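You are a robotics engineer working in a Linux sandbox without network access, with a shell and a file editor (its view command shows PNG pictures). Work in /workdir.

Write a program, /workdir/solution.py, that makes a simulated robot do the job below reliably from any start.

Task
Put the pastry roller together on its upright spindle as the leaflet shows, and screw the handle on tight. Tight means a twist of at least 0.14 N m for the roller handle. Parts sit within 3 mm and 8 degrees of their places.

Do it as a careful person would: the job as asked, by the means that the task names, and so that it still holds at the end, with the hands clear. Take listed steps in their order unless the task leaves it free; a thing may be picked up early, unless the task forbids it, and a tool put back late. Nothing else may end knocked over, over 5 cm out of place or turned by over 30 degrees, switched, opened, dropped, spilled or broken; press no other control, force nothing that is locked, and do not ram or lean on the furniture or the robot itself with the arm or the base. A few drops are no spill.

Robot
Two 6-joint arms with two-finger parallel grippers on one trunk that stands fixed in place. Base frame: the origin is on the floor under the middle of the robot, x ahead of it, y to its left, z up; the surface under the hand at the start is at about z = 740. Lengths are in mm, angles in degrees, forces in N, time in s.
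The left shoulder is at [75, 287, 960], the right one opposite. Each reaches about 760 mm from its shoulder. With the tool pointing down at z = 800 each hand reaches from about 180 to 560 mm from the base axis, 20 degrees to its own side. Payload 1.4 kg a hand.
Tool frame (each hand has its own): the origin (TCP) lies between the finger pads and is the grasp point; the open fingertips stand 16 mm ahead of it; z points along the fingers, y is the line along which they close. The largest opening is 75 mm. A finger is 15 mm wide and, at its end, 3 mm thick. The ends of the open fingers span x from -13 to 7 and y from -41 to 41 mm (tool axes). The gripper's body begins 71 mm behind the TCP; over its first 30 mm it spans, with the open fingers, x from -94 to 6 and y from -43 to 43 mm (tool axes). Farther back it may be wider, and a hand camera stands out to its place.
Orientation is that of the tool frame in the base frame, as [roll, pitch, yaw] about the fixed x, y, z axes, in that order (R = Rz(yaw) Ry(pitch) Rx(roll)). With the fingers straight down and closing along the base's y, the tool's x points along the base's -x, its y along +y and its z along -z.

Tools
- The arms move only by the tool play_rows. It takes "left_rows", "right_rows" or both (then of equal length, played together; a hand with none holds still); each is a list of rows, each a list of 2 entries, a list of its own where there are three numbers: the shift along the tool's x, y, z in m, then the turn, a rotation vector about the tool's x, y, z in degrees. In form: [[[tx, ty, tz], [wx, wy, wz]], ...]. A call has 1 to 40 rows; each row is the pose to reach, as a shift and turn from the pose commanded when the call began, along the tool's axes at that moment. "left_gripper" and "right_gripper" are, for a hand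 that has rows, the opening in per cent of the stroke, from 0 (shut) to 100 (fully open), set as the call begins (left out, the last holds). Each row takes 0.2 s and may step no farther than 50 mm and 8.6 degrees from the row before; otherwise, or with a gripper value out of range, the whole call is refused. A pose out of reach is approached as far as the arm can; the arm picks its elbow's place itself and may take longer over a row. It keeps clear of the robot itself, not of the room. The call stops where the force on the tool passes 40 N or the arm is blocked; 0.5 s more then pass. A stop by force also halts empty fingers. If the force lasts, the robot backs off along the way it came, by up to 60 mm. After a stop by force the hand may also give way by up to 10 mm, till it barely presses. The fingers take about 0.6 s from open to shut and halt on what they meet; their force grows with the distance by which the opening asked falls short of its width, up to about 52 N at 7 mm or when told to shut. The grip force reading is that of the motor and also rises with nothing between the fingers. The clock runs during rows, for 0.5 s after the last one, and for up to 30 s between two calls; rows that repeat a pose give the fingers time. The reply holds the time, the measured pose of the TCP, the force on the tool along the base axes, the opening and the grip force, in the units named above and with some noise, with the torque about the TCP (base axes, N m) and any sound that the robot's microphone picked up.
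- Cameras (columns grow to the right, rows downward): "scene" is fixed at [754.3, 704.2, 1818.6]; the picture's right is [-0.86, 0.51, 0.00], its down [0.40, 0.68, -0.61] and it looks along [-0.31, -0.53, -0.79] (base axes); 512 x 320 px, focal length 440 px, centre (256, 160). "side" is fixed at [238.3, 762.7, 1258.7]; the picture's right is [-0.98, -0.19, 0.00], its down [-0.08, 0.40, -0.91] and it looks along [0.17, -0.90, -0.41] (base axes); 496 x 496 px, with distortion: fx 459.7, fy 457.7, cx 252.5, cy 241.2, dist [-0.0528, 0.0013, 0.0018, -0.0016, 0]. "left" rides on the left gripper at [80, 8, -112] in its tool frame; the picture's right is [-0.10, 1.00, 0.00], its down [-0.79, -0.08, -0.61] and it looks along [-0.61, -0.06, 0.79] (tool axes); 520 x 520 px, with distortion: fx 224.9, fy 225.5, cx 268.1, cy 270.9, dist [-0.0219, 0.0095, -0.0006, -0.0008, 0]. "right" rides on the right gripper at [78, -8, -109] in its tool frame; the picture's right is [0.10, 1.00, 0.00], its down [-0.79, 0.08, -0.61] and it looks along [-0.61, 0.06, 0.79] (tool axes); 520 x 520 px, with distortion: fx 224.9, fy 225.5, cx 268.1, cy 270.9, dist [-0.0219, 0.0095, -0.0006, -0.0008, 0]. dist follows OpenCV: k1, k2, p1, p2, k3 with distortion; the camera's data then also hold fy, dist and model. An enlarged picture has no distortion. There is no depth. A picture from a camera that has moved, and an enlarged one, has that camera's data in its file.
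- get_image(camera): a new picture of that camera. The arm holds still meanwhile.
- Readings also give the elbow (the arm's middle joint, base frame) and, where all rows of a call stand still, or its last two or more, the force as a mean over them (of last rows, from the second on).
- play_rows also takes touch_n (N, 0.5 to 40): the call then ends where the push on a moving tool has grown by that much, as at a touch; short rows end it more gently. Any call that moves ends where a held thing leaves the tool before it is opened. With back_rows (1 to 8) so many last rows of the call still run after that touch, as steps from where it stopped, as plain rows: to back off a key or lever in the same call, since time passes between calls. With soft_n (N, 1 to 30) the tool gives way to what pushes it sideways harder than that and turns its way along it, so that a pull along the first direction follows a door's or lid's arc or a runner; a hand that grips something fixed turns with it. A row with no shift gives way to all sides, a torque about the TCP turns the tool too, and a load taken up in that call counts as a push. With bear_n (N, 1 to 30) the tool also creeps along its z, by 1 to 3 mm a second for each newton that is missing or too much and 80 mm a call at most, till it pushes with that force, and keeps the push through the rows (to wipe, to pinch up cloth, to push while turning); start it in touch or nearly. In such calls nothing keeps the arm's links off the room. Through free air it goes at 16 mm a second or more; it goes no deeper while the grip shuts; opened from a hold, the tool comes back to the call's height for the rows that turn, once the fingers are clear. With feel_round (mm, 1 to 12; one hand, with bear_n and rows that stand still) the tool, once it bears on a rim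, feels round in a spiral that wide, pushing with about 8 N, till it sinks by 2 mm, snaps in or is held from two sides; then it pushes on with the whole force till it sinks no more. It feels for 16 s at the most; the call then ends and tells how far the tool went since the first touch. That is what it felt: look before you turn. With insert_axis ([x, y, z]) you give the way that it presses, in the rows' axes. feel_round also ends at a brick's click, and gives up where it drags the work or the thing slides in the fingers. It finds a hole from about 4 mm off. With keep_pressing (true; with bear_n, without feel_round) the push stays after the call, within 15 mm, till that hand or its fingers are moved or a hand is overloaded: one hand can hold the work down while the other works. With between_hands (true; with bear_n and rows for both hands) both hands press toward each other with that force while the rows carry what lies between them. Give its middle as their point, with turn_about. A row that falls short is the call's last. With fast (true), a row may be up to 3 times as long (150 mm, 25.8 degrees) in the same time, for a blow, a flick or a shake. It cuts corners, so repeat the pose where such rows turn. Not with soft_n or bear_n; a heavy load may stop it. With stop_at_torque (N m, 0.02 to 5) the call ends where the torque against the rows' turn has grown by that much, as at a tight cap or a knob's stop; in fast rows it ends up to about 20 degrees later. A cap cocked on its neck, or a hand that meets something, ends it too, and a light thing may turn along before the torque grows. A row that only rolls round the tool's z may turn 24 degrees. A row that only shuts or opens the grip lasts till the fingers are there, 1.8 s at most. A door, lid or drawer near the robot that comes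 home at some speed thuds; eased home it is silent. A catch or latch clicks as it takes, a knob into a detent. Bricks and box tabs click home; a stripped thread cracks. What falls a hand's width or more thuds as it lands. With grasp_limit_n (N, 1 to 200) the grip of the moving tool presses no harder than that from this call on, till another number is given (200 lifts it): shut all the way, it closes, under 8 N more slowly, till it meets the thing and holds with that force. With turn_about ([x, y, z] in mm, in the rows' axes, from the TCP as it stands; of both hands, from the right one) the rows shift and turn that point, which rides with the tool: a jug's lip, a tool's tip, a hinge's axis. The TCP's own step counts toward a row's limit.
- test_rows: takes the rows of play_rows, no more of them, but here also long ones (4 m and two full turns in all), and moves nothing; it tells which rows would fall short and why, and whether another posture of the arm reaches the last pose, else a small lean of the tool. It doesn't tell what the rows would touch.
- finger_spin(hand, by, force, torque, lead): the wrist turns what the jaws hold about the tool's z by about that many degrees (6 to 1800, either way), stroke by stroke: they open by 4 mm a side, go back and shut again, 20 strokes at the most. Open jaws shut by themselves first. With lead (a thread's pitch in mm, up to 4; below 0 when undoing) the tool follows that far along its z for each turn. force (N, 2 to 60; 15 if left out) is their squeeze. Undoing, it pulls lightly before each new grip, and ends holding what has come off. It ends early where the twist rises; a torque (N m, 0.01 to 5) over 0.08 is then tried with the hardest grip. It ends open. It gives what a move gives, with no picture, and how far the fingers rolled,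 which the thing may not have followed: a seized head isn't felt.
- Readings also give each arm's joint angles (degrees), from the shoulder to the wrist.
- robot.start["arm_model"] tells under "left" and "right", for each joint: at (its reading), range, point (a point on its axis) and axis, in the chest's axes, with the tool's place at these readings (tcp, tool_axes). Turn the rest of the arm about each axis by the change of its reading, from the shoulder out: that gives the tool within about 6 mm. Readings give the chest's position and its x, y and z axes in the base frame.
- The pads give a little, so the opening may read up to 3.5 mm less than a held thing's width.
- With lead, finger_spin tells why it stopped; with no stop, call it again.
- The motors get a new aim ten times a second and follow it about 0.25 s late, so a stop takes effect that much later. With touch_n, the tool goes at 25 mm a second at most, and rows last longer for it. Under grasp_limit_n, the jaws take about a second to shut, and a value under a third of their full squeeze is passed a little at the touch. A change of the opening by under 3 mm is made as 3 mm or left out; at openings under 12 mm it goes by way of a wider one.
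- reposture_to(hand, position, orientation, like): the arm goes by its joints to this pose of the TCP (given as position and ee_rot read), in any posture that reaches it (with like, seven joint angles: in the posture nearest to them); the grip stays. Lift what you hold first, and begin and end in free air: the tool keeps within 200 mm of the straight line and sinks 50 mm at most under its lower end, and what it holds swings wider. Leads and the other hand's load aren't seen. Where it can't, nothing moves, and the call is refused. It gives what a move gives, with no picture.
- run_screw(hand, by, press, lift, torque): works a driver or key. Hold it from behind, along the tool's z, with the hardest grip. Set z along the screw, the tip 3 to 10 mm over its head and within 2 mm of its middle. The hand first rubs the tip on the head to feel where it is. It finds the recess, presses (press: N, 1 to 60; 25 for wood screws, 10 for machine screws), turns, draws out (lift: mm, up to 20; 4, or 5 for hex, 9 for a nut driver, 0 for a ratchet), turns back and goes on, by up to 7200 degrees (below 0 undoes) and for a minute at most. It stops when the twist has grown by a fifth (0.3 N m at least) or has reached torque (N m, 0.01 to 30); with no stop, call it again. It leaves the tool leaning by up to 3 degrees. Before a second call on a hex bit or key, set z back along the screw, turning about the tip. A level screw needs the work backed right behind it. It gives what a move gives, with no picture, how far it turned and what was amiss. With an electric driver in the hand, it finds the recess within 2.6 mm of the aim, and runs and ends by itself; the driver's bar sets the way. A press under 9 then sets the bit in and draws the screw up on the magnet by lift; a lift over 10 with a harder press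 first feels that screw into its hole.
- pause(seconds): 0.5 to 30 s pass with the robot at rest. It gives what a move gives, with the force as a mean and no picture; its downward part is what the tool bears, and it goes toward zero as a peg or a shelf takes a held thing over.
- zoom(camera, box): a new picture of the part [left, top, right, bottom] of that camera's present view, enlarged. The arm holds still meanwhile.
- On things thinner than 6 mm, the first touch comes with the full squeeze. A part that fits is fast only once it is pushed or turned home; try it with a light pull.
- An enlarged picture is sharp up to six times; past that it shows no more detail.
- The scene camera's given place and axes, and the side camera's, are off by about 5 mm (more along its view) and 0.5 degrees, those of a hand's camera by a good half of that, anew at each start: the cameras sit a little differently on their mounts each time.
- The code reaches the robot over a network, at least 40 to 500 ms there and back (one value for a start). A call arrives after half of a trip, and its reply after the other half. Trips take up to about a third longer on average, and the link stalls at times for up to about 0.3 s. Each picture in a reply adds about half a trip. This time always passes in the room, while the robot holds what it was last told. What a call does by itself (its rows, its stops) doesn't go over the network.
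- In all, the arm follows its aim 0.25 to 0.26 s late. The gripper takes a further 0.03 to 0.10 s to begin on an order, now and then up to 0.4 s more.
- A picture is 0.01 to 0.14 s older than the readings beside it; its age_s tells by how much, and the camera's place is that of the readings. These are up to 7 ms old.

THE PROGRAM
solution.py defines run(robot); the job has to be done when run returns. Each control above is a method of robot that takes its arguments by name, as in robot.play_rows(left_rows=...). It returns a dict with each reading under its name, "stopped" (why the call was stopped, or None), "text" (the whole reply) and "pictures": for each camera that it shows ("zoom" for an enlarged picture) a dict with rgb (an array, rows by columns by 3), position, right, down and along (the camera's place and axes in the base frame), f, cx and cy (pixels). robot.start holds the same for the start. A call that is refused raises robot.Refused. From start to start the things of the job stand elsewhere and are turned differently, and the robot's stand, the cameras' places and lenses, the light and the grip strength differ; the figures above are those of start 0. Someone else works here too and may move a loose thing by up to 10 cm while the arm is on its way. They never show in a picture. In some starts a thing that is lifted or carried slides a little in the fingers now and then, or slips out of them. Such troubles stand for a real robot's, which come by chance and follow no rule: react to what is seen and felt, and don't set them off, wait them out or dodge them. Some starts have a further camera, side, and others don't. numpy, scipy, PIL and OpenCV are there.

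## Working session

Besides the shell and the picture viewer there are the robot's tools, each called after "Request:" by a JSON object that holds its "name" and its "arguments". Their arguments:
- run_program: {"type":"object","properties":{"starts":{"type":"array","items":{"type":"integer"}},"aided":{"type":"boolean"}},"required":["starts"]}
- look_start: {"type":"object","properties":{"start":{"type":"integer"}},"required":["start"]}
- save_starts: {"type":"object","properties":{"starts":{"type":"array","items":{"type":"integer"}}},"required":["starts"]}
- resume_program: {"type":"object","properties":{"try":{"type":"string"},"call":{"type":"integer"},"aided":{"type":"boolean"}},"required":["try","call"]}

Start 0 reads:
time_s: 0.0
left_position: [252.2, 102.7, 1013.5]
left_ee_rot: [-178.5, 0.1, 179.5]
left_contact_force: [0.0, -0.2, -0.1]
left_ft_torque: [-0.02, 0.02, -0.03]
left_finger_gap: 75.0
left_grip_force: 0.0
left_joint angles: [39.3, 7.3, 0.0, 89.1, 82.5, 88.9, 38.9]
left_elbow: [101.1, 266.0, 1222.0]
right_position: [292.9, -163.3, 1012.4]
right_ee_rot: [-179.8, 0.8, -179.0]
right_contact_force: [-0.9, 1.3, 0.3]
right_ft_torque: [0.03, 0.0, 0.02]
right_finger_gap: 75.0
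right_grip_force: 0.0
right_joint angles: [26.6, 7.8, 0.0, 88.7, 82.8, 90.5, 25.6]
right_elbow: [110.1, -275.1, 1222.1]
chest position: [0.0, 0.0, 959.9]
chest axes: [[1.0, 0.0005, 0.0], [-0.0005, 1.0, 0.0], [0.0, 0.0, 1.0]]
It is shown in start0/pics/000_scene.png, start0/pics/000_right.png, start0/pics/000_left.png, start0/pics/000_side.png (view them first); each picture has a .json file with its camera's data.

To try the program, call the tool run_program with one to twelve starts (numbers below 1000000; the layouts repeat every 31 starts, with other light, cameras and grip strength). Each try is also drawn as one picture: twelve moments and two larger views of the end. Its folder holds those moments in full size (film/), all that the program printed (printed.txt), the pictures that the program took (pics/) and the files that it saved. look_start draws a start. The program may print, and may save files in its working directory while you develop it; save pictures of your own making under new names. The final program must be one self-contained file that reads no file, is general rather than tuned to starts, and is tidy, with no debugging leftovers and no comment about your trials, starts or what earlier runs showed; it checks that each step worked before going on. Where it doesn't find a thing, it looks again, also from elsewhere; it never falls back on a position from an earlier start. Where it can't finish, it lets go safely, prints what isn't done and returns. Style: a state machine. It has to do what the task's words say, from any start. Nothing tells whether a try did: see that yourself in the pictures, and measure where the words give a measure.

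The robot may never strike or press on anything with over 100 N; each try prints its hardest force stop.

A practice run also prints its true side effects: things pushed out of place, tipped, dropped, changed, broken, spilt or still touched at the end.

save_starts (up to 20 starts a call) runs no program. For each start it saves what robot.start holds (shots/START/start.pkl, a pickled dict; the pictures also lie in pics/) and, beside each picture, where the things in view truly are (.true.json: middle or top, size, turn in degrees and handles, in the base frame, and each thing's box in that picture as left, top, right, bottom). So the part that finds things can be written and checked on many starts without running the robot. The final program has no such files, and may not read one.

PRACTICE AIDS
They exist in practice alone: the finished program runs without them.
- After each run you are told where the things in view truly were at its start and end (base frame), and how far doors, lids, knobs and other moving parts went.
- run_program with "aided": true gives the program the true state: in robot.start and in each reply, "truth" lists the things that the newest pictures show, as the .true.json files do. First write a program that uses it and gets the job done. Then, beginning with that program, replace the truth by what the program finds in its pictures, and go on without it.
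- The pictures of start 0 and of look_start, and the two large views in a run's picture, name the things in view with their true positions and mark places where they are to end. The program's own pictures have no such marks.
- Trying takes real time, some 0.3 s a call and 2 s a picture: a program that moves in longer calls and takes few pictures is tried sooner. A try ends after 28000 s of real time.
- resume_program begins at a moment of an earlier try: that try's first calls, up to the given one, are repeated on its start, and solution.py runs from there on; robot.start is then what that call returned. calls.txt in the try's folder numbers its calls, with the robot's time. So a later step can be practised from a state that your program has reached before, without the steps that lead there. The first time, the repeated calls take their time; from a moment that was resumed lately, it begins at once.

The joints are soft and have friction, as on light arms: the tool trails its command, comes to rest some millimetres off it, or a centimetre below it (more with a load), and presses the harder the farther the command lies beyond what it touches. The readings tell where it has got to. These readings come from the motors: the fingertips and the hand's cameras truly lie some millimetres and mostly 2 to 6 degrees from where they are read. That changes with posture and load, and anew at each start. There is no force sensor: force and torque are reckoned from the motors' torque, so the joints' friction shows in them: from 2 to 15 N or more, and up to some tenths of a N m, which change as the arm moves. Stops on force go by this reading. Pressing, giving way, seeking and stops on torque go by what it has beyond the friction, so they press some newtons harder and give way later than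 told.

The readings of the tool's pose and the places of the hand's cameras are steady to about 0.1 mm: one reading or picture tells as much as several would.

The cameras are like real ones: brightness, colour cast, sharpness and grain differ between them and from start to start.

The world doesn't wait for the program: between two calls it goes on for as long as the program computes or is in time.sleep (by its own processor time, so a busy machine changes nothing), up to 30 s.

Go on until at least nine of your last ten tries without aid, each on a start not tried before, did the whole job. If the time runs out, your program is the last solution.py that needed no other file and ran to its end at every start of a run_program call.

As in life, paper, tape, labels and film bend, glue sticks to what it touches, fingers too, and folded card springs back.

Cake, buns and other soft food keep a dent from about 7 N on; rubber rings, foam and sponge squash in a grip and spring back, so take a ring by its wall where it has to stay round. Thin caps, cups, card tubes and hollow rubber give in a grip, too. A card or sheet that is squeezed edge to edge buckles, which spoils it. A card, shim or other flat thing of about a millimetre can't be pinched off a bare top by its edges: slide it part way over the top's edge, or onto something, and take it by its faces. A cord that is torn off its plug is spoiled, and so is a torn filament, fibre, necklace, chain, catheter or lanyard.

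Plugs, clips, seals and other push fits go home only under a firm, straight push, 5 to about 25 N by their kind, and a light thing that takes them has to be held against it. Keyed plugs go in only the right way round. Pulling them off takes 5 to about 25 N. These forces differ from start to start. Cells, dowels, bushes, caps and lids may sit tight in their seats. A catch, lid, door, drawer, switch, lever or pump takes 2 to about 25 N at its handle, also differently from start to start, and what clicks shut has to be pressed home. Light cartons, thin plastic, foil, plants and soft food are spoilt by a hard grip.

```bash
cd /workdir; ls -laR . | head -50; cat start0/pics/*.json | head -150; nproc; free -g
```

```text
.:
total 16
drwxr-xr-x  4 agent agent 4096 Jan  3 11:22 .
drwxr-xr-x 22 root  root  4096 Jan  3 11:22 ..
drwxr-xr-x  2 agent agent 4096 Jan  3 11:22 pics
drwxr-xr-x  3 agent agent 4096 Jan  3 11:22 start0

./pics:
total 8
drwxr-xr-x 2 agent agent 4096 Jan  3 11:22 .
drwxr-xr-x 4 agent agent 4096 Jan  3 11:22 ..

./start0:
total 12
drwxr-xr-x 3 agent agent 4096 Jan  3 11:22 .
drwxr-xr-x 4 agent agent 4096 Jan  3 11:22 ..
drwxr-xr-x 2 agent agent 4096 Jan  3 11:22 pics

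./start0/pics:
total 1428
drwxr-xr-x 2 agent agent   4096 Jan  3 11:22 .
drwxr-xr-x 3 agent agent   4096 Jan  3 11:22 ..
-rw-r--r-- 1 agent agent    277 Jan  1  1970 000_left.json
-rw-r--r-- 1 agent agent 386151 Jan  1  1970 000_left.png
-rw-r--r-- 1 agent agent    277 Jan  1  1970 000_right.json
-rw-r--r-- 1 agent agent 425277 Jan  1  1970 000_right.png
-rw-r--r-- 1 agent agent    196 Jan  1  1970 000_scene.json
-rw-r--r-- 1 agent agent 280819 Jan  1  1970 000_scene.png
-rw-r--r-- 1 agent agent    275 Jan  1  1970 000_side.json
-rw-r--r-- 1 agent agent 335954 Jan  1  1970 000_side.png
{"position": [171.9, 112.8, 1124.4], "right": [0.1063, 0.994, -0.0249], "down": [0.7859, -0.0687, 0.6145], "along": [0.6092, -0.0848, -0.7885], "f": 224.9, "cx": 268.1, "cy": 270.9, "fy": 225.5, "dist": [-0.0219, 0.0095, -0.0006, -0.0008, 0], "model": "radial", "age_s": 0.101}{"position": [212.7, -171.8, 1120.4], "right": [-0.114, 0.9934, -0.0035], "down": [0.7773, 0.0913, 0.6224], "along": [0.6187, 0.0683, -0.7827], "f": 224.9, "cx": 268.1, "cy": 270.9, "fy": 225.5, "dist": [-0.0219, 0.0095, -0.0006, -0.0008, 0], "model": "radial", "age_s": 0.107}{"position": [754.3, 704.2, 1818.6], "right": [-0.8623, 0.5064, 0.0], "down": [0.3998, 0.6808, -0.6137], "along": [-0.3108, -0.5292, -0.7895], "f": 439.6, "cx": 256.0, "cy": 160.0, "age_s": 0.121}{"position": [238.3, 762.7, 1258.7], "right": [-0.9817, -0.1905, 0.0], "down": [-0.0772, 0.3976, -0.9143], "along": [0.1742, -0.8976, -0.405], "f": 459.7, "cx": 252.5, "cy": 241.2, "fy": 457.7, "dist": [-0.0528, 0.0013, 0.0018, -0.0016, 0], "model": "radial", "age_s": 0.099}2
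               total        used        free      shared  buff/cache   available
Mem:               3           0           3           0           0           3
Swap:              0           0           0
```

View /workdir/start0/pics/000_scene.png

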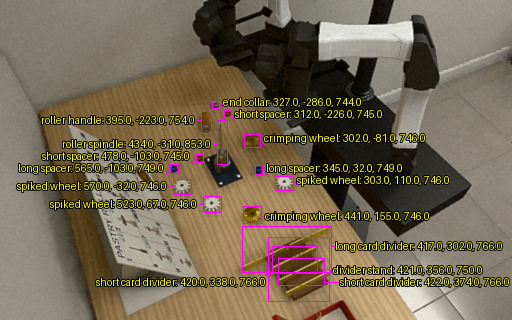

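View /workdir/start0/pics/000_right.png

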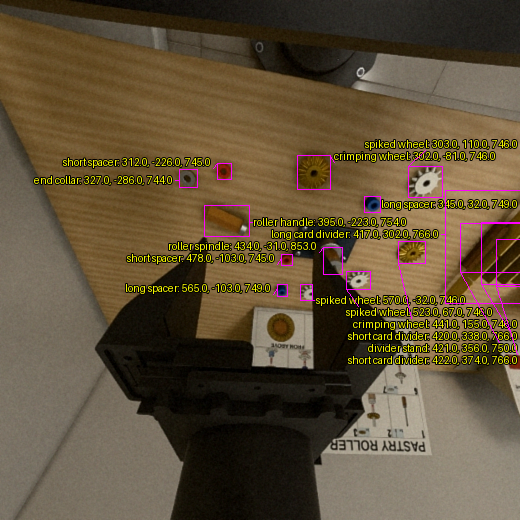

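View /workdir/start0/pics/000_left.png

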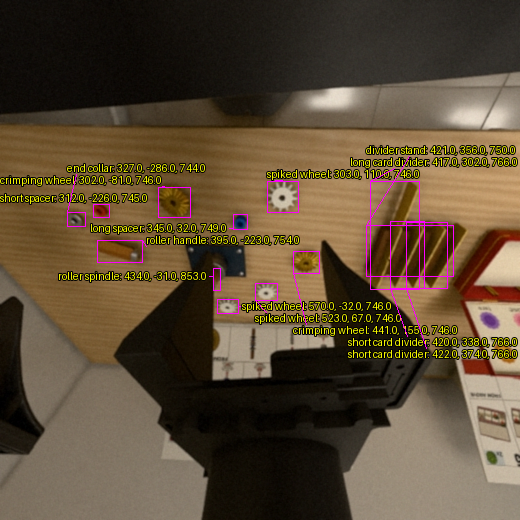

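View /workdir/start0/pics/000_side.png

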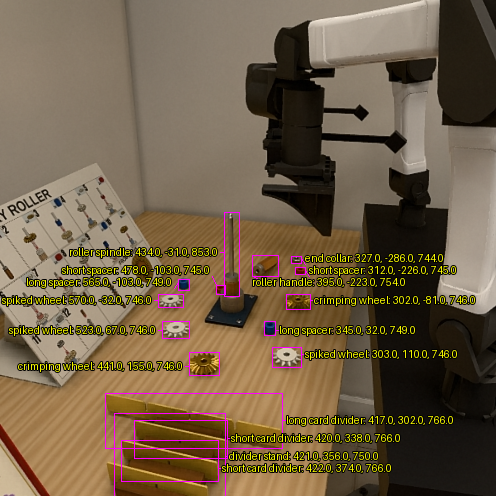

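Request:
{"name": "save_starts", "arguments": {"starts": [0,1,2,3,4,5,6,7,8,9,10,11,12,13,14,15,16,17,18,19]}}

```text
shots/0: start.pkl, pics/000_scene.true.json, pics/000_right.true.json, pics/000_left.true.json, pics/000_side.true.json
shots/1: start.pkl, pics/000_scene.true.json, pics/000_right.true.json, pics/000_left.true.json, pics/000_side.true.json
shots/2: start.pkl, pics/000_scene.true.json, pics/000_right.true.json, pics/000_left.true.json, pics/000_side.true.json
shots/3: start.pkl, pics/000_scene.true.json, pics/000_right.true.json, pics/000_left.true.json, pics/000_side.true.json
shots/4: start.pkl, pics/000_scene.true.json, pics/000_right.true.json, pics/000_left.true.json, pics/000_side.true.json
shots/5: start.pkl, pics/000_scene.true.json, pics/000_right.true.json, pics/000_left.true.json, pics/000_side.true.json
shots/6: start.pkl, pics/000_scene.true.json, pics/000_right.true.json, pics/000_left.true.json, pics/000_side.true.json
shots/7: start.pkl, pics/000_scene.true.json, pics/000_right.true.json, pics/000_left.true.json, pics/000_side.true.json
shots/8: start.pkl, pics/000_scene.true.json, pics/000_right.true.json, pics/000_left.true.json, pics/000_side.true.json
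shots/9: start.pkl, pics/000_scene.true.json, pics/000_right.true.json, pics/000_left.true.json, pics/000_side.true.json
shots/10: start.pkl, pics/000_scene.true.json, pics/000_right.true.json, pics/000_left.true.json, pics/000_side.true.json
shots/11: start.pkl, pics/000_scene.true.json, pics/000_right.true.json, pics/000_left.true.json, pics/000_side.true.json
shots/12: start.pkl, pics/000_scene.true.json, pics/000_right.true.json, pics/000_left.true.json, pics/000_side.true.json
shots/13: start.pkl, pics/000_scene.true.json, pics/000_right.true.json, pics/000_left.true.json, pics/000_side.true.json
shots/14: start.pkl, pics/000_scene.true.json, pics/000_right.true.json, pics/000_left.true.json, pics/000_side.true.json
shots/15: start.pkl, pics/000_scene.true.json, pics/000_right.true.json, pics/000_left.true.json, pics/000_side.true.json
shots/16: start.pkl, pics/000_scene.true.json, pics/000_right.true.json, pics/000_left.true.json, pics/000_side.true.json
shots/17: start.pkl, pics/000_scene.true.json, pics/000_right.true.json, pics/000_left.true.json, pics/000_side.true.json
shots/18: start.pkl, pics/000_scene.true.json, pics/000_right.true.json, pics/000_left.true.json, pics/000_side.true.json
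shots/19: start.pkl, pics/000_scene.true.json, pics/000_right.true.json, pics/000_left.true.json, pics/000_side.true.json
```

Request:
{"name": "look_start", "arguments": {"start": 1}}

```text
time_s: 0.0
left_position: [283.8, 178.2, 1012.7]
left_ee_rot: [-179.8, 0.7, 179.3]
left_contact_force: [0.0, 0.0, 0.6]
left_ft_torque: [0.01, -0.02, 0.01]
left_finger_gap: 74.9
left_grip_force: 0.1
left_joint angles: [24.6, 4.6, 0.0, 92.3, 82.4, 90.1, 23.9]
left_elbow: [97.1, 283.1, 1223.0]
right_position: [266.7, -33.7, 1014.0]
right_ee_rot: [178.5, -0.4, -178.9]
right_contact_force: [-0.1, -0.6, -0.9]
right_ft_torque: [0.03, 0.02, 0.01]
right_finger_gap: 74.9
right_grip_force: 0.1
right_joint angles: [46.2, 21.2, 0.0, 71.6, 86.4, 88.6, 45.1]
right_elbow: [139.9, -216.9, 1206.1]
chest position: [-0.0, -0.1, 959.7]
chest axes: [[1.0, -0.0001, 0.0], [0.0001, 1.0, 0.0], [0.0, 0.0, 1.0]]
pictures: runs/002_start1/pics/000_scene.png, runs/002_start1/pics/000_right.png, runs/002_start1/pics/000_left.png, runs/002_start1/pics/000_side.png
```

Request:
{"name": "save_starts", "arguments": {"starts": [20,21,22,23,24,25,26,27,28,29,30,31,32,33,34,35,62,93,124,155]}}

```text
shots/20: start.pkl, pics/000_scene.true.json, pics/000_right.true.json, pics/000_left.true.json, pics/000_side.true.json
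shots/21: start.pkl, pics/000_scene.true.json, pics/000_right.true.json, pics/000_left.true.json, pics/000_side.true.json
shots/22: start.pkl, pics/000_scene.true.json, pics/000_right.true.json, pics/000_left.true.json, pics/000_side.true.json
shots/23: start.pkl, pics/000_scene.true.json, pics/000_right.true.json, pics/000_left.true.json, pics/000_side.true.json
shots/24: start.pkl, pics/000_scene.true.json, pics/000_right.true.json, pics/000_left.true.json, pics/000_side.true.json
shots/25: start.pkl, pics/000_scene.true.json, pics/000_right.true.json, pics/000_left.true.json, pics/000_side.true.json
shots/26: start.pkl, pics/000_scene.true.json, pics/000_right.true.json, pics/000_left.true.json, pics/000_side.true.json
shots/27: start.pkl, pics/000_scene.true.json, pics/000_right.true.json, pics/000_left.true.json, pics/000_side.true.json
shots/28: start.pkl, pics/000_scene.true.json, pics/000_right.true.json, pics/000_left.true.json, pics/000_side.true.json
shots/29: start.pkl, pics/000_scene.true.json, pics/000_right.true.json, pics/000_left.true.json, pics/000_side.true.json
shots/30: start.pkl, pics/000_scene.true.json, pics/000_right.true.json, pics/000_left.true.json, pics/000_side.true.json
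shots/31: start.pkl, pics/000_scene.true.json, pics/000_right.true.json, pics/000_left.true.json, pics/000_side.true.json
shots/32: start.pkl, pics/000_scene.true.json, pics/000_right.true.json, pics/000_left.true.json, pics/000_side.true.json
shots/33: start.pkl, pics/000_scene.true.json, pics/000_right.true.json, pics/000_left.true.json, pics/000_side.true.json
shots/34: start.pkl, pics/000_scene.true.json, pics/000_right.true.json, pics/000_left.true.json, pics/000_side.true.json
shots/35: start.pkl, pics/000_scene.true.json, pics/000_right.true.json, pics/000_left.true.json, pics/000_side.true.json
shots/62: start.pkl, pics/000_scene.true.json, pics/000_right.true.json, pics/000_left.true.json, pics/000_side.true.json
shots/93: start.pkl, pics/000_scene.true.json, pics/000_right.true.json, pics/000_left.true.json, pics/000_side.true.json
shots/124: start.pkl, pics/000_scene.true.json, pics/000_right.true.json, pics/000_left.true.json, pics/000_side.true.json
shots/155: start.pkl, pics/000_scene.true.json, pics/000_right.true.json, pics/000_left.true.json, pics/000_side.true.json
```

```bash
cd /workdir; cat shots/0/pics/000_scene.true.json; echo; python3 -c "
import pickle
d=pickle.load(open('shots/0/start.pkl','rb'))
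for k,v in d.items():
    if k=='pictures':
        for c,p in v.items(): print(c,{a:(b.shape if hasattr(b,'shape') else b) for a,b in p.items()})
    else: print(k,repr(v))
"; python3 --version; pip list 2>/dev/null
```

```text
{"time_s": 0.0, "things": [{"name": "crimping wheel", "centre": [302.0, -81.0, 746.0], "size": [52.0, 52.0, 12.0], "yaw": -143.0, "tilt": 0, "foot_top_z": [740.0, 752.0], "box": [244, 134, 260, 147]}, {"name": "long spacer", "centre": [345.0, 32.0, 749.0], "size": [22.0, 21.0, 18.0], "yaw": 100.0, "tilt": 0, "foot_top_z": [740.0, 758.0], "box": [255, 165, 262, 174]}, {"name": "spiked wheel", "centre": [570.0, -32.0, 746.0], "size": [52.0, 52.0, 12.0], "yaw": -45.0, "tilt": 0, "foot_top_z": [740.0, 752.0], "box": [173, 179, 191, 194]}, {"name": "short spacer", "centre": [312.0, -226.0, 745.0], "size": [22.0, 21.0, 10.0], "yaw": -35.0, "tilt": 0, "foot_top_z": [740.0, 750.0], "box": [224, 110, 231, 117]}, {"name": "spiked wheel", "centre": [523.0, 67.0, 746.0], "size": [52.0, 52.0, 12.0], "yaw": -76.0, "tilt": 0, "foot_top_z": [740.0, 752.0], "box": [203, 196, 221, 212]}, {"name": "short spacer", "centre": [478.0, -103.0, 745.0], "size": [22.0, 21.0, 10.0], "yaw": -49.0, "tilt": 0, "foot_top_z": [740.0, 750.0], "box": [196, 154, 203, 162]}, {"name": "spiked wheel", "centre": [303.0, 110.0, 746.0], "size": [52.0, 52.0, 12.0], "yaw": -160.0, "tilt": 0, "foot_top_z": [740.0, 752.0], "box": [275, 176, 293, 190]}, {"name": "long spacer", "centre": [565.0, -103.0, 749.0], "size": [22.0, 21.0, 18.0], "yaw": 113.0, "tilt": 0, "foot_top_z": [740.0, 758.0], "box": [170, 164, 178, 173]}, {"name": "crimping wheel", "centre": [441.0, 155.0, 746.0], "size": [52.0, 52.0, 12.0], "yaw": -119.0, "tilt": 0, "foot_top_z": [740.0, 752.0], "box": [243, 206, 261, 223]},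 {"name": "end collar", "centre": [327.0, -286.0, 744.0], "size": [26.0, 25.0, 9.0], "yaw": 49.0, "tilt": 0, "foot_top_z": [740.0, 749.0], "box": [212, 101, 219, 108]}, {"name": "roller handle", "centre": [395.0, -223.0, 754.0], "size": [28.0, 30.0, 75.0], "yaw": -113.0, "tilt": 91, "foot_top_z": [739.0, 768.0], "box": [201, 111, 211, 133]}, {"name": "roller spindle", "centre": [434.0, -31.0, 853.0], "size": [28.0, 30.0, 210.0], "yaw": -94.0, "tilt": 0, "foot_top_z": [748.0, 958.0], "box": [217, 120, 227, 164]}, {"name": "long card divider", "centre": [417.0, 302.0, 766.0], "size": [266.0, 3.0, 32.0], "yaw": -4.0, "tilt": 0, "foot_top_z": [750.0, 782.0], "box": [242, 226, 331, 272]}, {"name": "short card divider", "centre": [420.0, 338.0, 766.0], "size": [132.0, 3.0, 32.0], "yaw": -4.0, "tilt": 0, "foot_top_z": [750.0, 782.0], "box": [272, 246, 317, 273]}, {"name": "divider stand", "centre": [421.0, 356.0, 750.0], "size": [140.0, 100.0, 21.0], "yaw": -94.0, "tilt": 0, "foot_top_z": [740.0, 761.0], "box": [268, 237, 329, 301]}, {"name": "short card divider", "centre": [422.0, 374.0, 766.0], "size": [132.0, 3.0, 32.0], "yaw": -4.0, "tilt": 0, "foot_top_z": [750.0, 782.0], "box": [278, 258, 324, 285]}]}
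stopped None
text 'time_s: 0.0\nleft_position: [252.2, 102.7, 1013.5]\nleft_ee_rot: [-178.5, 0.1, 179.5]\nleft_contact_force: [0.0, -0.2, -0.1]\nleft_ft_torque: [-0.02, 0.02, -0.03]\nleft_finger_gap: 75.0\nleft_grip_force: 0.0\nleft_joint angles: [39.3, 7.3, 0.0, 89.1, 82.5, 88.9, 38.9]\nleft_elbow: [101.1, 266.0, 1222.0]\nright_position: [292.9, -163.3, 1012.4]\nright_ee_rot: [-179.8, 0.8, -179.0]\nright_contact_force: [-0.9, 1.3, 0.3]\nright_ft_torque: [0.03, 0.0, 0.02]\nright_finger_gap: 75.0\nright_grip_force: 0.0\nright_joint angles: [26.6, 7.8, 0.0, 88.7, 82.8, 90.5, 25.6]\nright_elbow: [110.1, -275.1, 1222.1]\nchest position: [0.0, 0.0, 959.9]\nchest axes: [[1.0, 0.0005, 0.0], [-0.0005, 1.0, 0.0], [0.0, 0.0, 1.0]]'
time_s 0.0
left_position [252.2, 102.7, 1013.5]
left_ee_rot [-178.5, 0.1, 179.5]
left_contact_force [0.0, -0.2, -0.1]
left_ft_torque [-0.02, 0.02, -0.03]
left_finger_gap 75.0
left_grip_force 0.0
left_joint angles [39.3, 7.3, 0.0, 89.1, 82.5, 88.9, 38.9]
left_elbow [101.1, 266.0, 1222.0]
right_position [292.9, -163.3, 1012.4]
right_ee_rot [-179.8, 0.8, -179.0]
right_contact_force [-0.9, 1.3, 0.3]
right_ft_torque [0.03, 0.0, 0.02]
right_finger_gap 75.0
right_grip_force 0.0
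right_joint angles [26.6, 7.8, 0.0, 88.7, 82.8, 90.5, 25.6]
right_elbow [110.1, -275.1, 1222.1]
chest position [0.0, 0.0, 959.9]
chest axes [[1.0, 0.0005, 0.0], [-0.0005, 1.0, 0.0], [0.0, 0.0, 1.0]]
scene {'position': (3,), 'right': (3,), 'down': (3,), 'along': (3,), 'f': 439.6, 'cx': 256.0, 'cy': 160.0, 'age_s': 0.121, 'rgb': (320, 512, 3)}
right {'position': (3,), 'right': (3,), 'down': (3,), 'along': (3,), 'f': 224.9, 'cx': 268.1, 'cy': 270.9, 'fy': 225.5, 'dist': (5,), 'model': 'radial', 'age_s': 0.107, 'rgb': (520, 520, 3)}
left {'position': (3,), 'right': (3,), 'down': (3,), 'along': (3,), 'f': 224.9, 'cx': 268.1, 'cy': 270.9, 'fy': 225.5, 'dist': (5,), 'model': 'radial', 'age_s': 0.101, 'rgb': (520, 520, 3)}
side {'position': (3,), 'right': (3,), 'down': (3,), 'along': (3,), 'f': 459.7, 'cx': 252.5, 'cy': 241.2, 'fy': 457.7, 'dist': (5,), 'model': 'radial', 'age_s': 0.099, 'rgb': (496, 496, 3)}
arm_model {'left': {'at': [39.33, 7.33, 0.0, 89.14, 82.53, 88.92, 38.86], 'range': [[-148.0, 173.0], [-88.0, 118.0], [0.0, 0.0], [2.0, 175.0], [-88.0, 88.0], [2.0, 178.0], [-118.0, 118.0]], 'point': [[60.0, 300.0, -40.9], [75.5, 287.3, 0.0], [75.5, 287.3, 0.0], [101.5, 266.0, 261.8], [295.0, 107.4, 293.8], [326.6, 81.6, 220.5], [296.1, 105.7, 184.6]], 'axis': [[0.0, 0.0, -1.0], [0.6338, 0.7735, 0.0], [0.0, 0.0, 0.0], [0.6338, 0.7735, 0.0], [0.6338, 0.7735, 0.0], [0.7734, -0.6337, 0.0174], [-0.0015, 0.0257, 0.9997]], 'slides': [False, False, False, False, False, False, False], 'tcp': [252.3, 102.7, 53.5], 'tool_axes': [[-1.0, 0.0083, -0.0017], [0.0084, 0.9996, -0.0256], [0.0015, -0.0257, -0.9997]]}, 'right': {'at': [26.63, 7.8, 0.0, 88.69, 82.85, 90.49, 25.63], 'range': [[-148.0, 173.0], [-88.0, 118.0], [0.0, 0.0], [2.0, 175.0], [-88.0, 88.0], [2.0, 178.0], [-118.0, 118.0]],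 'point': [[60.0, -300.0, -40.9], [77.9, -291.0, 0.0], [77.9, -291.0, 0.0], [109.9, -275.0, 261.6], [333.6, -162.8, 293.5], [369.7, -144.8, 220.0], [334.8, -162.6, 184.2]], 'axis': [[0.0, 0.0, 1.0], [-0.4482, 0.894, 0.0], [0.0, 0.0, 0.0], [-0.4482, 0.894, 0.0], [-0.4482, 0.894, 0.0], [-0.8939, -0.4481, -0.0116], [0.0143, -0.0025, -0.9999]], 'slides': [False, False, False, False, False, False, False], 'tcp': [292.7, -163.7, 52.6], 'tool_axes': [[-0.9997, -0.0174, -0.0142], [-0.0174, 0.9998, -0.0028], [0.0143, -0.0025, -0.9999]]}}
Python 3.13.15
```

View /workdir/runs/002_start1/pics/000_side.png

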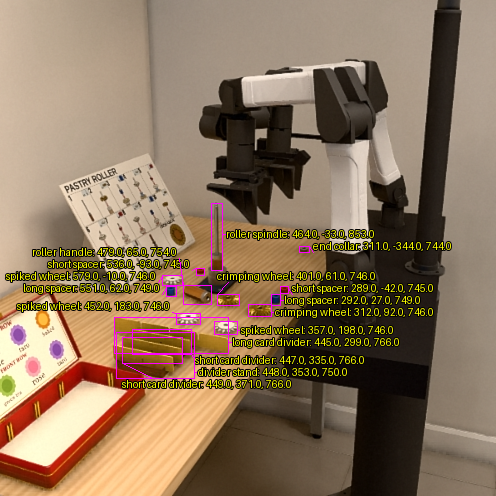

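```bash
cd /workdir; mkdir -p dev; cat > dev/common.py <<'E'
import pickle, json, numpy as np, cv2, glob, os
from PIL import Image
def load(s): return pickle.load(open(f'/workdir/shots/{s}/start.pkl','rb'))
def truth(s):
    out={}
    for f in glob.glob(f'/workdir/shots/{s}/pics/*.true.json'):
        for t in json.load(open(f))['things']:
            out[(t['name'],tuple(t.get('centre',t.get('top',[]))))]=t
    return list(out.values())
def montage(ims,cols,name,labels=None):
    h=max(i.shape[0] for i in ims); w=max(i.shape[1] for i in ims)
    rows=(len(ims)+cols-1)//cols
    M=np.zeros((rows*h,cols*w,3),np.uint8)
    for k,i in enumerate(ims):
        if i.ndim==2: i=np.dstack([i]*3)
        i=np.ascontiguousarray(i).copy()
        if labels: cv2.putText(i,str(labels[k]),(4,16),0,0.55,(255,255,0),2)
        M[k//cols*h:k//cols*h+i.shape[0],k%cols*w:k%cols*w+i.shape[1]]=i
    Image.fromarray(M).save(name)
E
cd dev; python3 -c "
from common import *
from collections import Counter
S=list(range(36))+[62,93,124,155]
for s in S:
    T=truth(s); d=load(s)
    c=Counter(t['name'] for t in T)
    sp=[t for t in T if 'spindle' in t['name']]
    print(s,list(d['pictures']),[ (t['centre'],t['size'],t['yaw']) for t in sp],dict(c))
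montage([load(s)['pictures']['scene']['rgb'] for s in range(16)],4,'m1.png',list(range(16)))
montage([load(s)['pictures']['scene']['rgb'] for s in range(16,32)],4,'m2.png',list(range(16,32)))
"
```

```text
0 ['scene', 'right', 'left', 'side'] [([434.0, -31.0, 853.0], [28.0, 30.0, 210.0], -94.0)] {'crimping wheel': 2, 'long spacer': 2, 'spiked wheel': 3, 'short spacer': 2, 'end collar': 1, 'roller handle': 1, 'roller spindle': 1, 'long card divider': 1, 'short card divider': 2, 'divider stand': 1}
1 ['scene', 'right', 'left', 'side'] [([464.0, -33.0, 853.0], [28.0, 30.0, 210.0], -94.0)] {'crimping wheel': 2, 'long spacer': 2, 'spiked wheel': 3, 'short spacer': 2, 'end collar': 1, 'roller handle': 1, 'roller spindle': 1, 'long card divider': 1, 'short card divider': 2, 'divider stand': 1}
2 ['scene', 'right', 'left', 'side'] [([407.0, -70.0, 853.0], [28.0, 30.0, 210.0], -88.0)] {'crimping wheel': 2, 'long spacer': 2, 'spiked wheel': 3, 'short spacer': 2, 'end collar': 1, 'roller handle': 1, 'short card divider': 3, 'roller spindle': 1, 'mooncake tin lid': 1}
3 ['scene', 'right', 'left', 'side'] [] {'crimping wheel': 2, 'long spacer': 2, 'spiked wheel': 3, 'short spacer': 2, 'end collar': 1, 'roller handle': 1, 'short card divider': 3, 'divider stand': 1, 'long card divider': 1}
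4 ['scene', 'right', 'left', 'side'] [] {'crimping wheel': 2, 'long spacer': 2, 'spiked wheel': 3, 'short spacer': 2, 'end collar': 1, 'roller handle': 1, 'long card divider': 1, 'short card divider': 3, 'divider stand': 1}
5 ['scene', 'right', 'left', 'side'] [([501.0, 4.0, 853.0], [28.0, 30.0, 210.0], -89.0)] {'crimping wheel': 2, 'long spacer': 2, 'spiked wheel': 3, 'short spacer': 2, 'end collar': 1, 'roller handle': 1, 'roller spindle': 1, 'long card divider': 1, 'short card divider': 2, 'divider stand': 1}
6 ['scene', 'right', 'left', 'side'] [([470.0, -64.0, 853.0], [28.0, 30.0, 210.0], -88.0)] {'crimping wheel': 2, 'long spacer': 2, 'spiked wheel': 3, 'short spacer': 2, 'end collar': 1, 'roller handle': 1, 'roller spindle': 1, 'long card divider': 1, 'short card divider': 2, 'divider stand': 1}
7 ['scene', 'right', 'left', 'side'] [([468.0, 51.0, 853.0], [28.0, 30.0, 210.0], -90.0)] {'crimping wheel': 2, 'long spacer': 2, 'spiked wheel': 3, 'short spacer': 2, 'end collar': 1, 'roller handle': 1, 'long card divider': 1, 'short card divider': 2, 'divider stand': 1, 'roller spindle': 1}
8 ['scene', 'right', 'left', 'side'] [([487.0, -49.0, 853.0], [28.0, 30.0, 210.0], -95.0)] {'crimping wheel': 2, 'long spacer': 2, 'spiked wheel': 3, 'short spacer': 2, 'end collar': 1, 'roller handle': 1, 'roller spindle': 1, 'long card divider': 1, 'short card divider': 2, 'divider stand': 1}
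9 ['scene', 'right', 'left', 'side'] [([520.0, 25.0, 853.0], [28.0, 30.0, 210.0], -84.0)] {'crimping wheel': 2, 'long spacer': 2, 'spiked wheel': 3, 'short spacer': 2, 'end collar': 1, 'roller handle': 1, 'roller spindle': 1, 'long card divider': 1, 'short card divider': 2, 'divider stand': 1}
10 ['scene', 'right', 'left', 'side'] [([443.0, -68.0, 853.0], [28.0, 30.0, 210.0], -88.0)] {'crimping wheel': 2, 'long spacer': 2, 'spiked wheel': 3, 'short spacer': 2, 'end collar': 1, 'roller handle': 1, 'long card divider': 1, 'short card divider': 2, 'roller spindle': 1, 'divider stand': 1}
11 ['scene', 'right', 'left', 'side'] [([452.0, -20.0, 853.0], [28.0, 30.0, 210.0], -87.0)] {'crimping wheel': 2, 'long spacer': 2, 'spiked wheel': 3, 'short spacer': 2, 'end collar': 1, 'roller handle': 1, 'roller spindle': 1, 'long card divider': 1, 'short card divider': 2, 'divider stand': 1}
12 ['scene', 'right', 'left', 'side'] [([448.0, 32.0, 853.0], [28.0, 30.0, 210.0], -96.0)] {'crimping wheel': 2, 'long spacer': 2, 'spiked wheel': 3, 'short spacer': 2, 'end collar': 1, 'roller handle': 1, 'long card divider': 1, 'short card divider': 2, 'roller spindle': 1, 'divider stand': 1}
13 ['scene', 'right', 'left', 'side'] [] {'crimping wheel': 2, 'long spacer': 2, 'spiked wheel': 3, 'short spacer': 2, 'end collar': 1, 'roller handle': 1, 'short card divider': 3, 'long card divider': 1, 'divider stand': 1}
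14 ['scene', 'right', 'left', 'side'] [] {'crimping wheel': 2, 'long spacer': 2, 'spiked wheel': 3, 'short spacer': 2, 'end collar': 1, 'roller handle': 1, 'short card divider': 3, 'divider stand': 1, 'mooncake tin': 1}
15 ['scene', 'right', 'left', 'side'] [([402.0, 44.0, 853.0], [28.0, 30.0, 210.0], -84.0)] {'crimping wheel': 2, 'long spacer': 2, 'spiked wheel': 3, 'short spacer': 2, 'end collar': 1, 'roller handle': 1, 'roller spindle': 1, 'long card divider': 1, 'short card divider': 2, 'divider stand': 1}
16 ['scene', 'right', 'left', 'side'] [([476.0, -90.0, 853.0], [28.0, 30.0, 210.0], -89.0)] {'crimping wheel': 2, 'long spacer': 2, 'spiked wheel': 3, 'short spacer': 2, 'end collar': 1, 'roller handle': 1, 'roller spindle': 1, 'long card divider': 1, 'short card divider': 2, 'divider stand': 1}
17 ['scene', 'right', 'left', 'side'] [([384.0, -42.0, 853.0], [28.0, 30.0, 210.0], -88.0)] {'crimping wheel': 2, 'long spacer': 2, 'spiked wheel': 3, 'short spacer': 2, 'end collar': 1, 'roller handle': 1, 'roller spindle': 1, 'long card divider': 1, 'short card divider': 2, 'divider stand': 1}
18 ['scene', 'right', 'left', 'side'] [([526.0, 33.0, 853.0], [28.0, 30.0, 210.0], -94.0)] {'crimping wheel': 2, 'long spacer': 2, 'spiked wheel': 3, 'short spacer': 2, 'end collar': 1, 'roller handle': 1, 'long card divider': 1, 'short card divider': 2, 'divider stand': 1, 'roller spindle': 1}
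19 ['scene', 'right', 'left', 'side'] [([381.0, -129.0, 853.0], [28.0, 30.0, 210.0], -93.0)] {'crimping wheel': 2, 'long spacer': 2, 'spiked wheel': 3, 'short spacer': 2, 'end collar': 1, 'roller handle': 1, 'roller spindle': 1, 'short card divider': 3, 'long card divider': 1}
20 ['scene', 'right', 'left', 'side'] [([553.0, 48.0, 853.0], [28.0, 30.0, 210.0], -89.0)] {'crimping wheel': 2, 'long spacer': 2, 'spiked wheel': 3, 'short spacer': 2, 'end collar': 1, 'roller handle': 1, 'roller spindle': 1, 'long card divider': 1, 'short card divider': 2, 'divider stand': 1}
21 ['scene', 'right', 'left', 'side'] [([534.0, -82.0, 853.0], [28.0, 30.0, 210.0], -87.0)] {'crimping wheel': 2, 'long spacer': 2, 'spiked wheel': 3, 'short spacer': 2, 'end collar': 1, 'roller handle': 1, 'short card divider': 3, 'roller spindle': 1, 'mooncake tin': 1}
22 ['scene', 'right', 'left', 'side'] [([451.0, 61.0, 853.0], [28.0, 30.0, 210.0], -91.0)] {'crimping wheel': 2, 'long spacer': 2, 'spiked wheel': 3, 'short spacer': 2, 'end collar': 1, 'roller handle': 1, 'long card divider': 1, 'roller spindle': 1, 'short card divider': 2, 'divider stand': 1}
23 ['scene', 'right', 'left', 'side'] [([413.0, 33.0, 853.0], [28.0, 30.0, 210.0], -86.0)] {'crimping wheel': 2, 'long spacer': 2, 'spiked wheel': 3, 'short spacer': 2, 'end collar': 1, 'roller handle': 1, 'roller spindle': 1, 'long card divider': 1, 'short card divider': 2, 'divider stand': 1}
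24 ['scene', 'right', 'left', 'side'] [([459.0, 66.0, 853.0], [28.0, 30.0, 210.0], -85.0)] {'crimping wheel': 2, 'long spacer': 2, 'spiked wheel': 3, 'short spacer': 2, 'end collar': 1, 'roller handle': 1, 'roller spindle': 1, 'long card divider': 1, 'short card divider': 2, 'divider stand': 1}
25 ['scene', 'right', 'left', 'side'] [] {'crimping wheel': 2, 'long spacer': 2, 'spiked wheel': 3, 'short spacer': 2, 'end collar': 1, 'roller handle': 1, 'long card divider': 1, 'short card divider': 3, 'divider stand': 1}
26 ['scene', 'right', 'left', 'side'] [([398.0, 22.0, 853.0], [28.0, 30.0, 210.0], -93.0)] {'crimping wheel': 2, 'long spacer': 2, 'spiked wheel': 3, 'short spacer': 2, 'end collar': 1, 'roller handle': 1, 'roller spindle': 1, 'long card divider': 1, 'short card divider': 2, 'divider stand': 1}
27 ['scene', 'right', 'left', 'side'] [([501.0, 0.0, 853.0], [28.0, 30.0, 210.0], -84.0)] {'crimping wheel': 2, 'long spacer': 2, 'spiked wheel': 3, 'short spacer': 2, 'end collar': 1, 'roller handle': 1, 'long card divider': 1, 'roller spindle': 1, 'short card divider': 2, 'divider stand': 1}
28 ['scene', 'right', 'left', 'side'] [([537.0, -95.0, 853.0], [28.0, 30.0, 210.0], -89.0)] {'crimping wheel': 2, 'long spacer': 2, 'spiked wheel': 3, 'short spacer': 2, 'end collar': 1, 'roller handle': 1, 'roller spindle': 1, 'long card divider': 1, 'short card divider': 2, 'divider stand': 1}
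29 ['scene', 'right', 'left', 'side'] [([375.0, -2.0, 853.0], [28.0, 30.0, 210.0], -90.0)] {'crimping wheel': 2, 'long spacer': 2, 'spiked wheel': 3, 'short spacer': 2, 'end collar': 1, 'roller handle': 1, 'roller spindle': 1, 'long card divider': 1, 'short card divider': 2, 'divider stand': 1}
30 ['scene', 'right', 'left', 'side'] [([433.0, -101.0, 853.0], [28.0, 30.0, 210.0], -93.0)] {'crimping wheel': 2, 'long spacer': 2, 'spiked wheel': 3, 'short spacer': 2, 'end collar': 1, 'roller handle': 1, 'roller spindle': 1, 'long card divider': 1, 'short card divider': 2, 'divider stand': 1}
31 ['scene', 'right', 'left', 'side'] [([434.0, -31.0, 853.0], [28.0, 30.0, 210.0], -94.0)] {'crimping wheel': 2, 'long spacer': 2, 'spiked wheel': 3, 'short spacer': 2, 'end collar': 1, 'roller handle': 1, 'roller spindle': 1, 'long card divider': 1, 'short card divider': 2, 'divider stand': 1}
32 ['scene', 'right', 'left', 'side'] [([464.0, -33.0, 853.0], [28.0, 30.0, 210.0], -94.0)] {'crimping wheel': 2, 'long spacer': 2, 'spiked wheel': 3, 'short spacer': 2, 'end collar': 1, 'roller handle': 1, 'roller spindle': 1, 'long card divider': 1, 'short card divider': 2, 'divider stand': 1}
33 ['scene', 'right', 'left', 'side'] [([407.0, -70.0, 853.0], [28.0, 30.0, 210.0], -88.0)] {'crimping wheel': 2, 'long spacer': 2, 'spiked wheel': 3, 'short spacer': 2, 'end collar': 1, 'roller handle': 1, 'roller spindle': 1, 'long card divider': 1, 'short card divider': 2, 'divider stand': 1}
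34 ['scene', 'right', 'left', 'side'] [([507.0, -54.0, 853.0], [28.0, 30.0, 210.0], -88.0)] {'crimping wheel': 2, 'long spacer': 2, 'spiked wheel': 3, 'short spacer': 2, 'end collar': 1, 'roller handle': 1, 'long card divider': 1, 'roller spindle': 1, 'short card divider': 2, 'divider stand': 1}
35 ['scene', 'right', 'left', 'side'] [([540.0, 23.0, 853.0], [28.0, 30.0, 210.0], -89.0)] {'crimping wheel': 2, 'long spacer': 2, 'spiked wheel': 3, 'short spacer': 2, 'end collar': 1, 'roller handle': 1, 'roller spindle': 1, 'long card divider': 1, 'short card divider': 2, 'divider stand': 1}
62 ['scene', 'right', 'left', 'side'] [([434.0, -31.0, 853.0], [28.0, 30.0, 210.0], -94.0)] {'crimping wheel': 2, 'long spacer': 2, 'spiked wheel': 3, 'short spacer': 2, 'end collar': 1, 'roller handle': 1, 'roller spindle': 1, 'long card divider': 1, 'short card divider': 2, 'divider stand': 1}
93 ['scene', 'right', 'left', 'side'] [([434.0, -31.0, 853.0], [28.0, 30.0, 210.0], -94.0)] {'crimping wheel': 2, 'long spacer': 2, 'spiked wheel': 3, 'short spacer': 2, 'end collar': 1, 'roller handle': 1, 'roller spindle': 1, 'long card divider': 1, 'short card divider': 2, 'divider stand': 1}
124 ['scene', 'right', 'left', 'side'] [([434.0, -31.0, 853.0], [28.0, 30.0, 210.0], -94.0)] {'crimping wheel': 2, 'long spacer': 2, 'spiked wheel': 3, 'short spacer': 2, 'end collar': 1, 'roller handle': 1, 'roller spindle': 1, 'long card divider': 1, 'short card divider': 2, 'divider stand': 1}
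155 ['scene', 'right', 'left', 'side'] [([434.0, -31.0, 853.0], [28.0, 30.0, 210.0], -94.0)] {'crimping wheel': 2, 'long spacer': 2, 'spiked wheel': 3, 'short spacer': 2, 'end collar': 1, 'roller handle': 1, 'roller spindle': 1, 'long card divider': 1, 'short card divider': 2, 'divider stand': 1}
```

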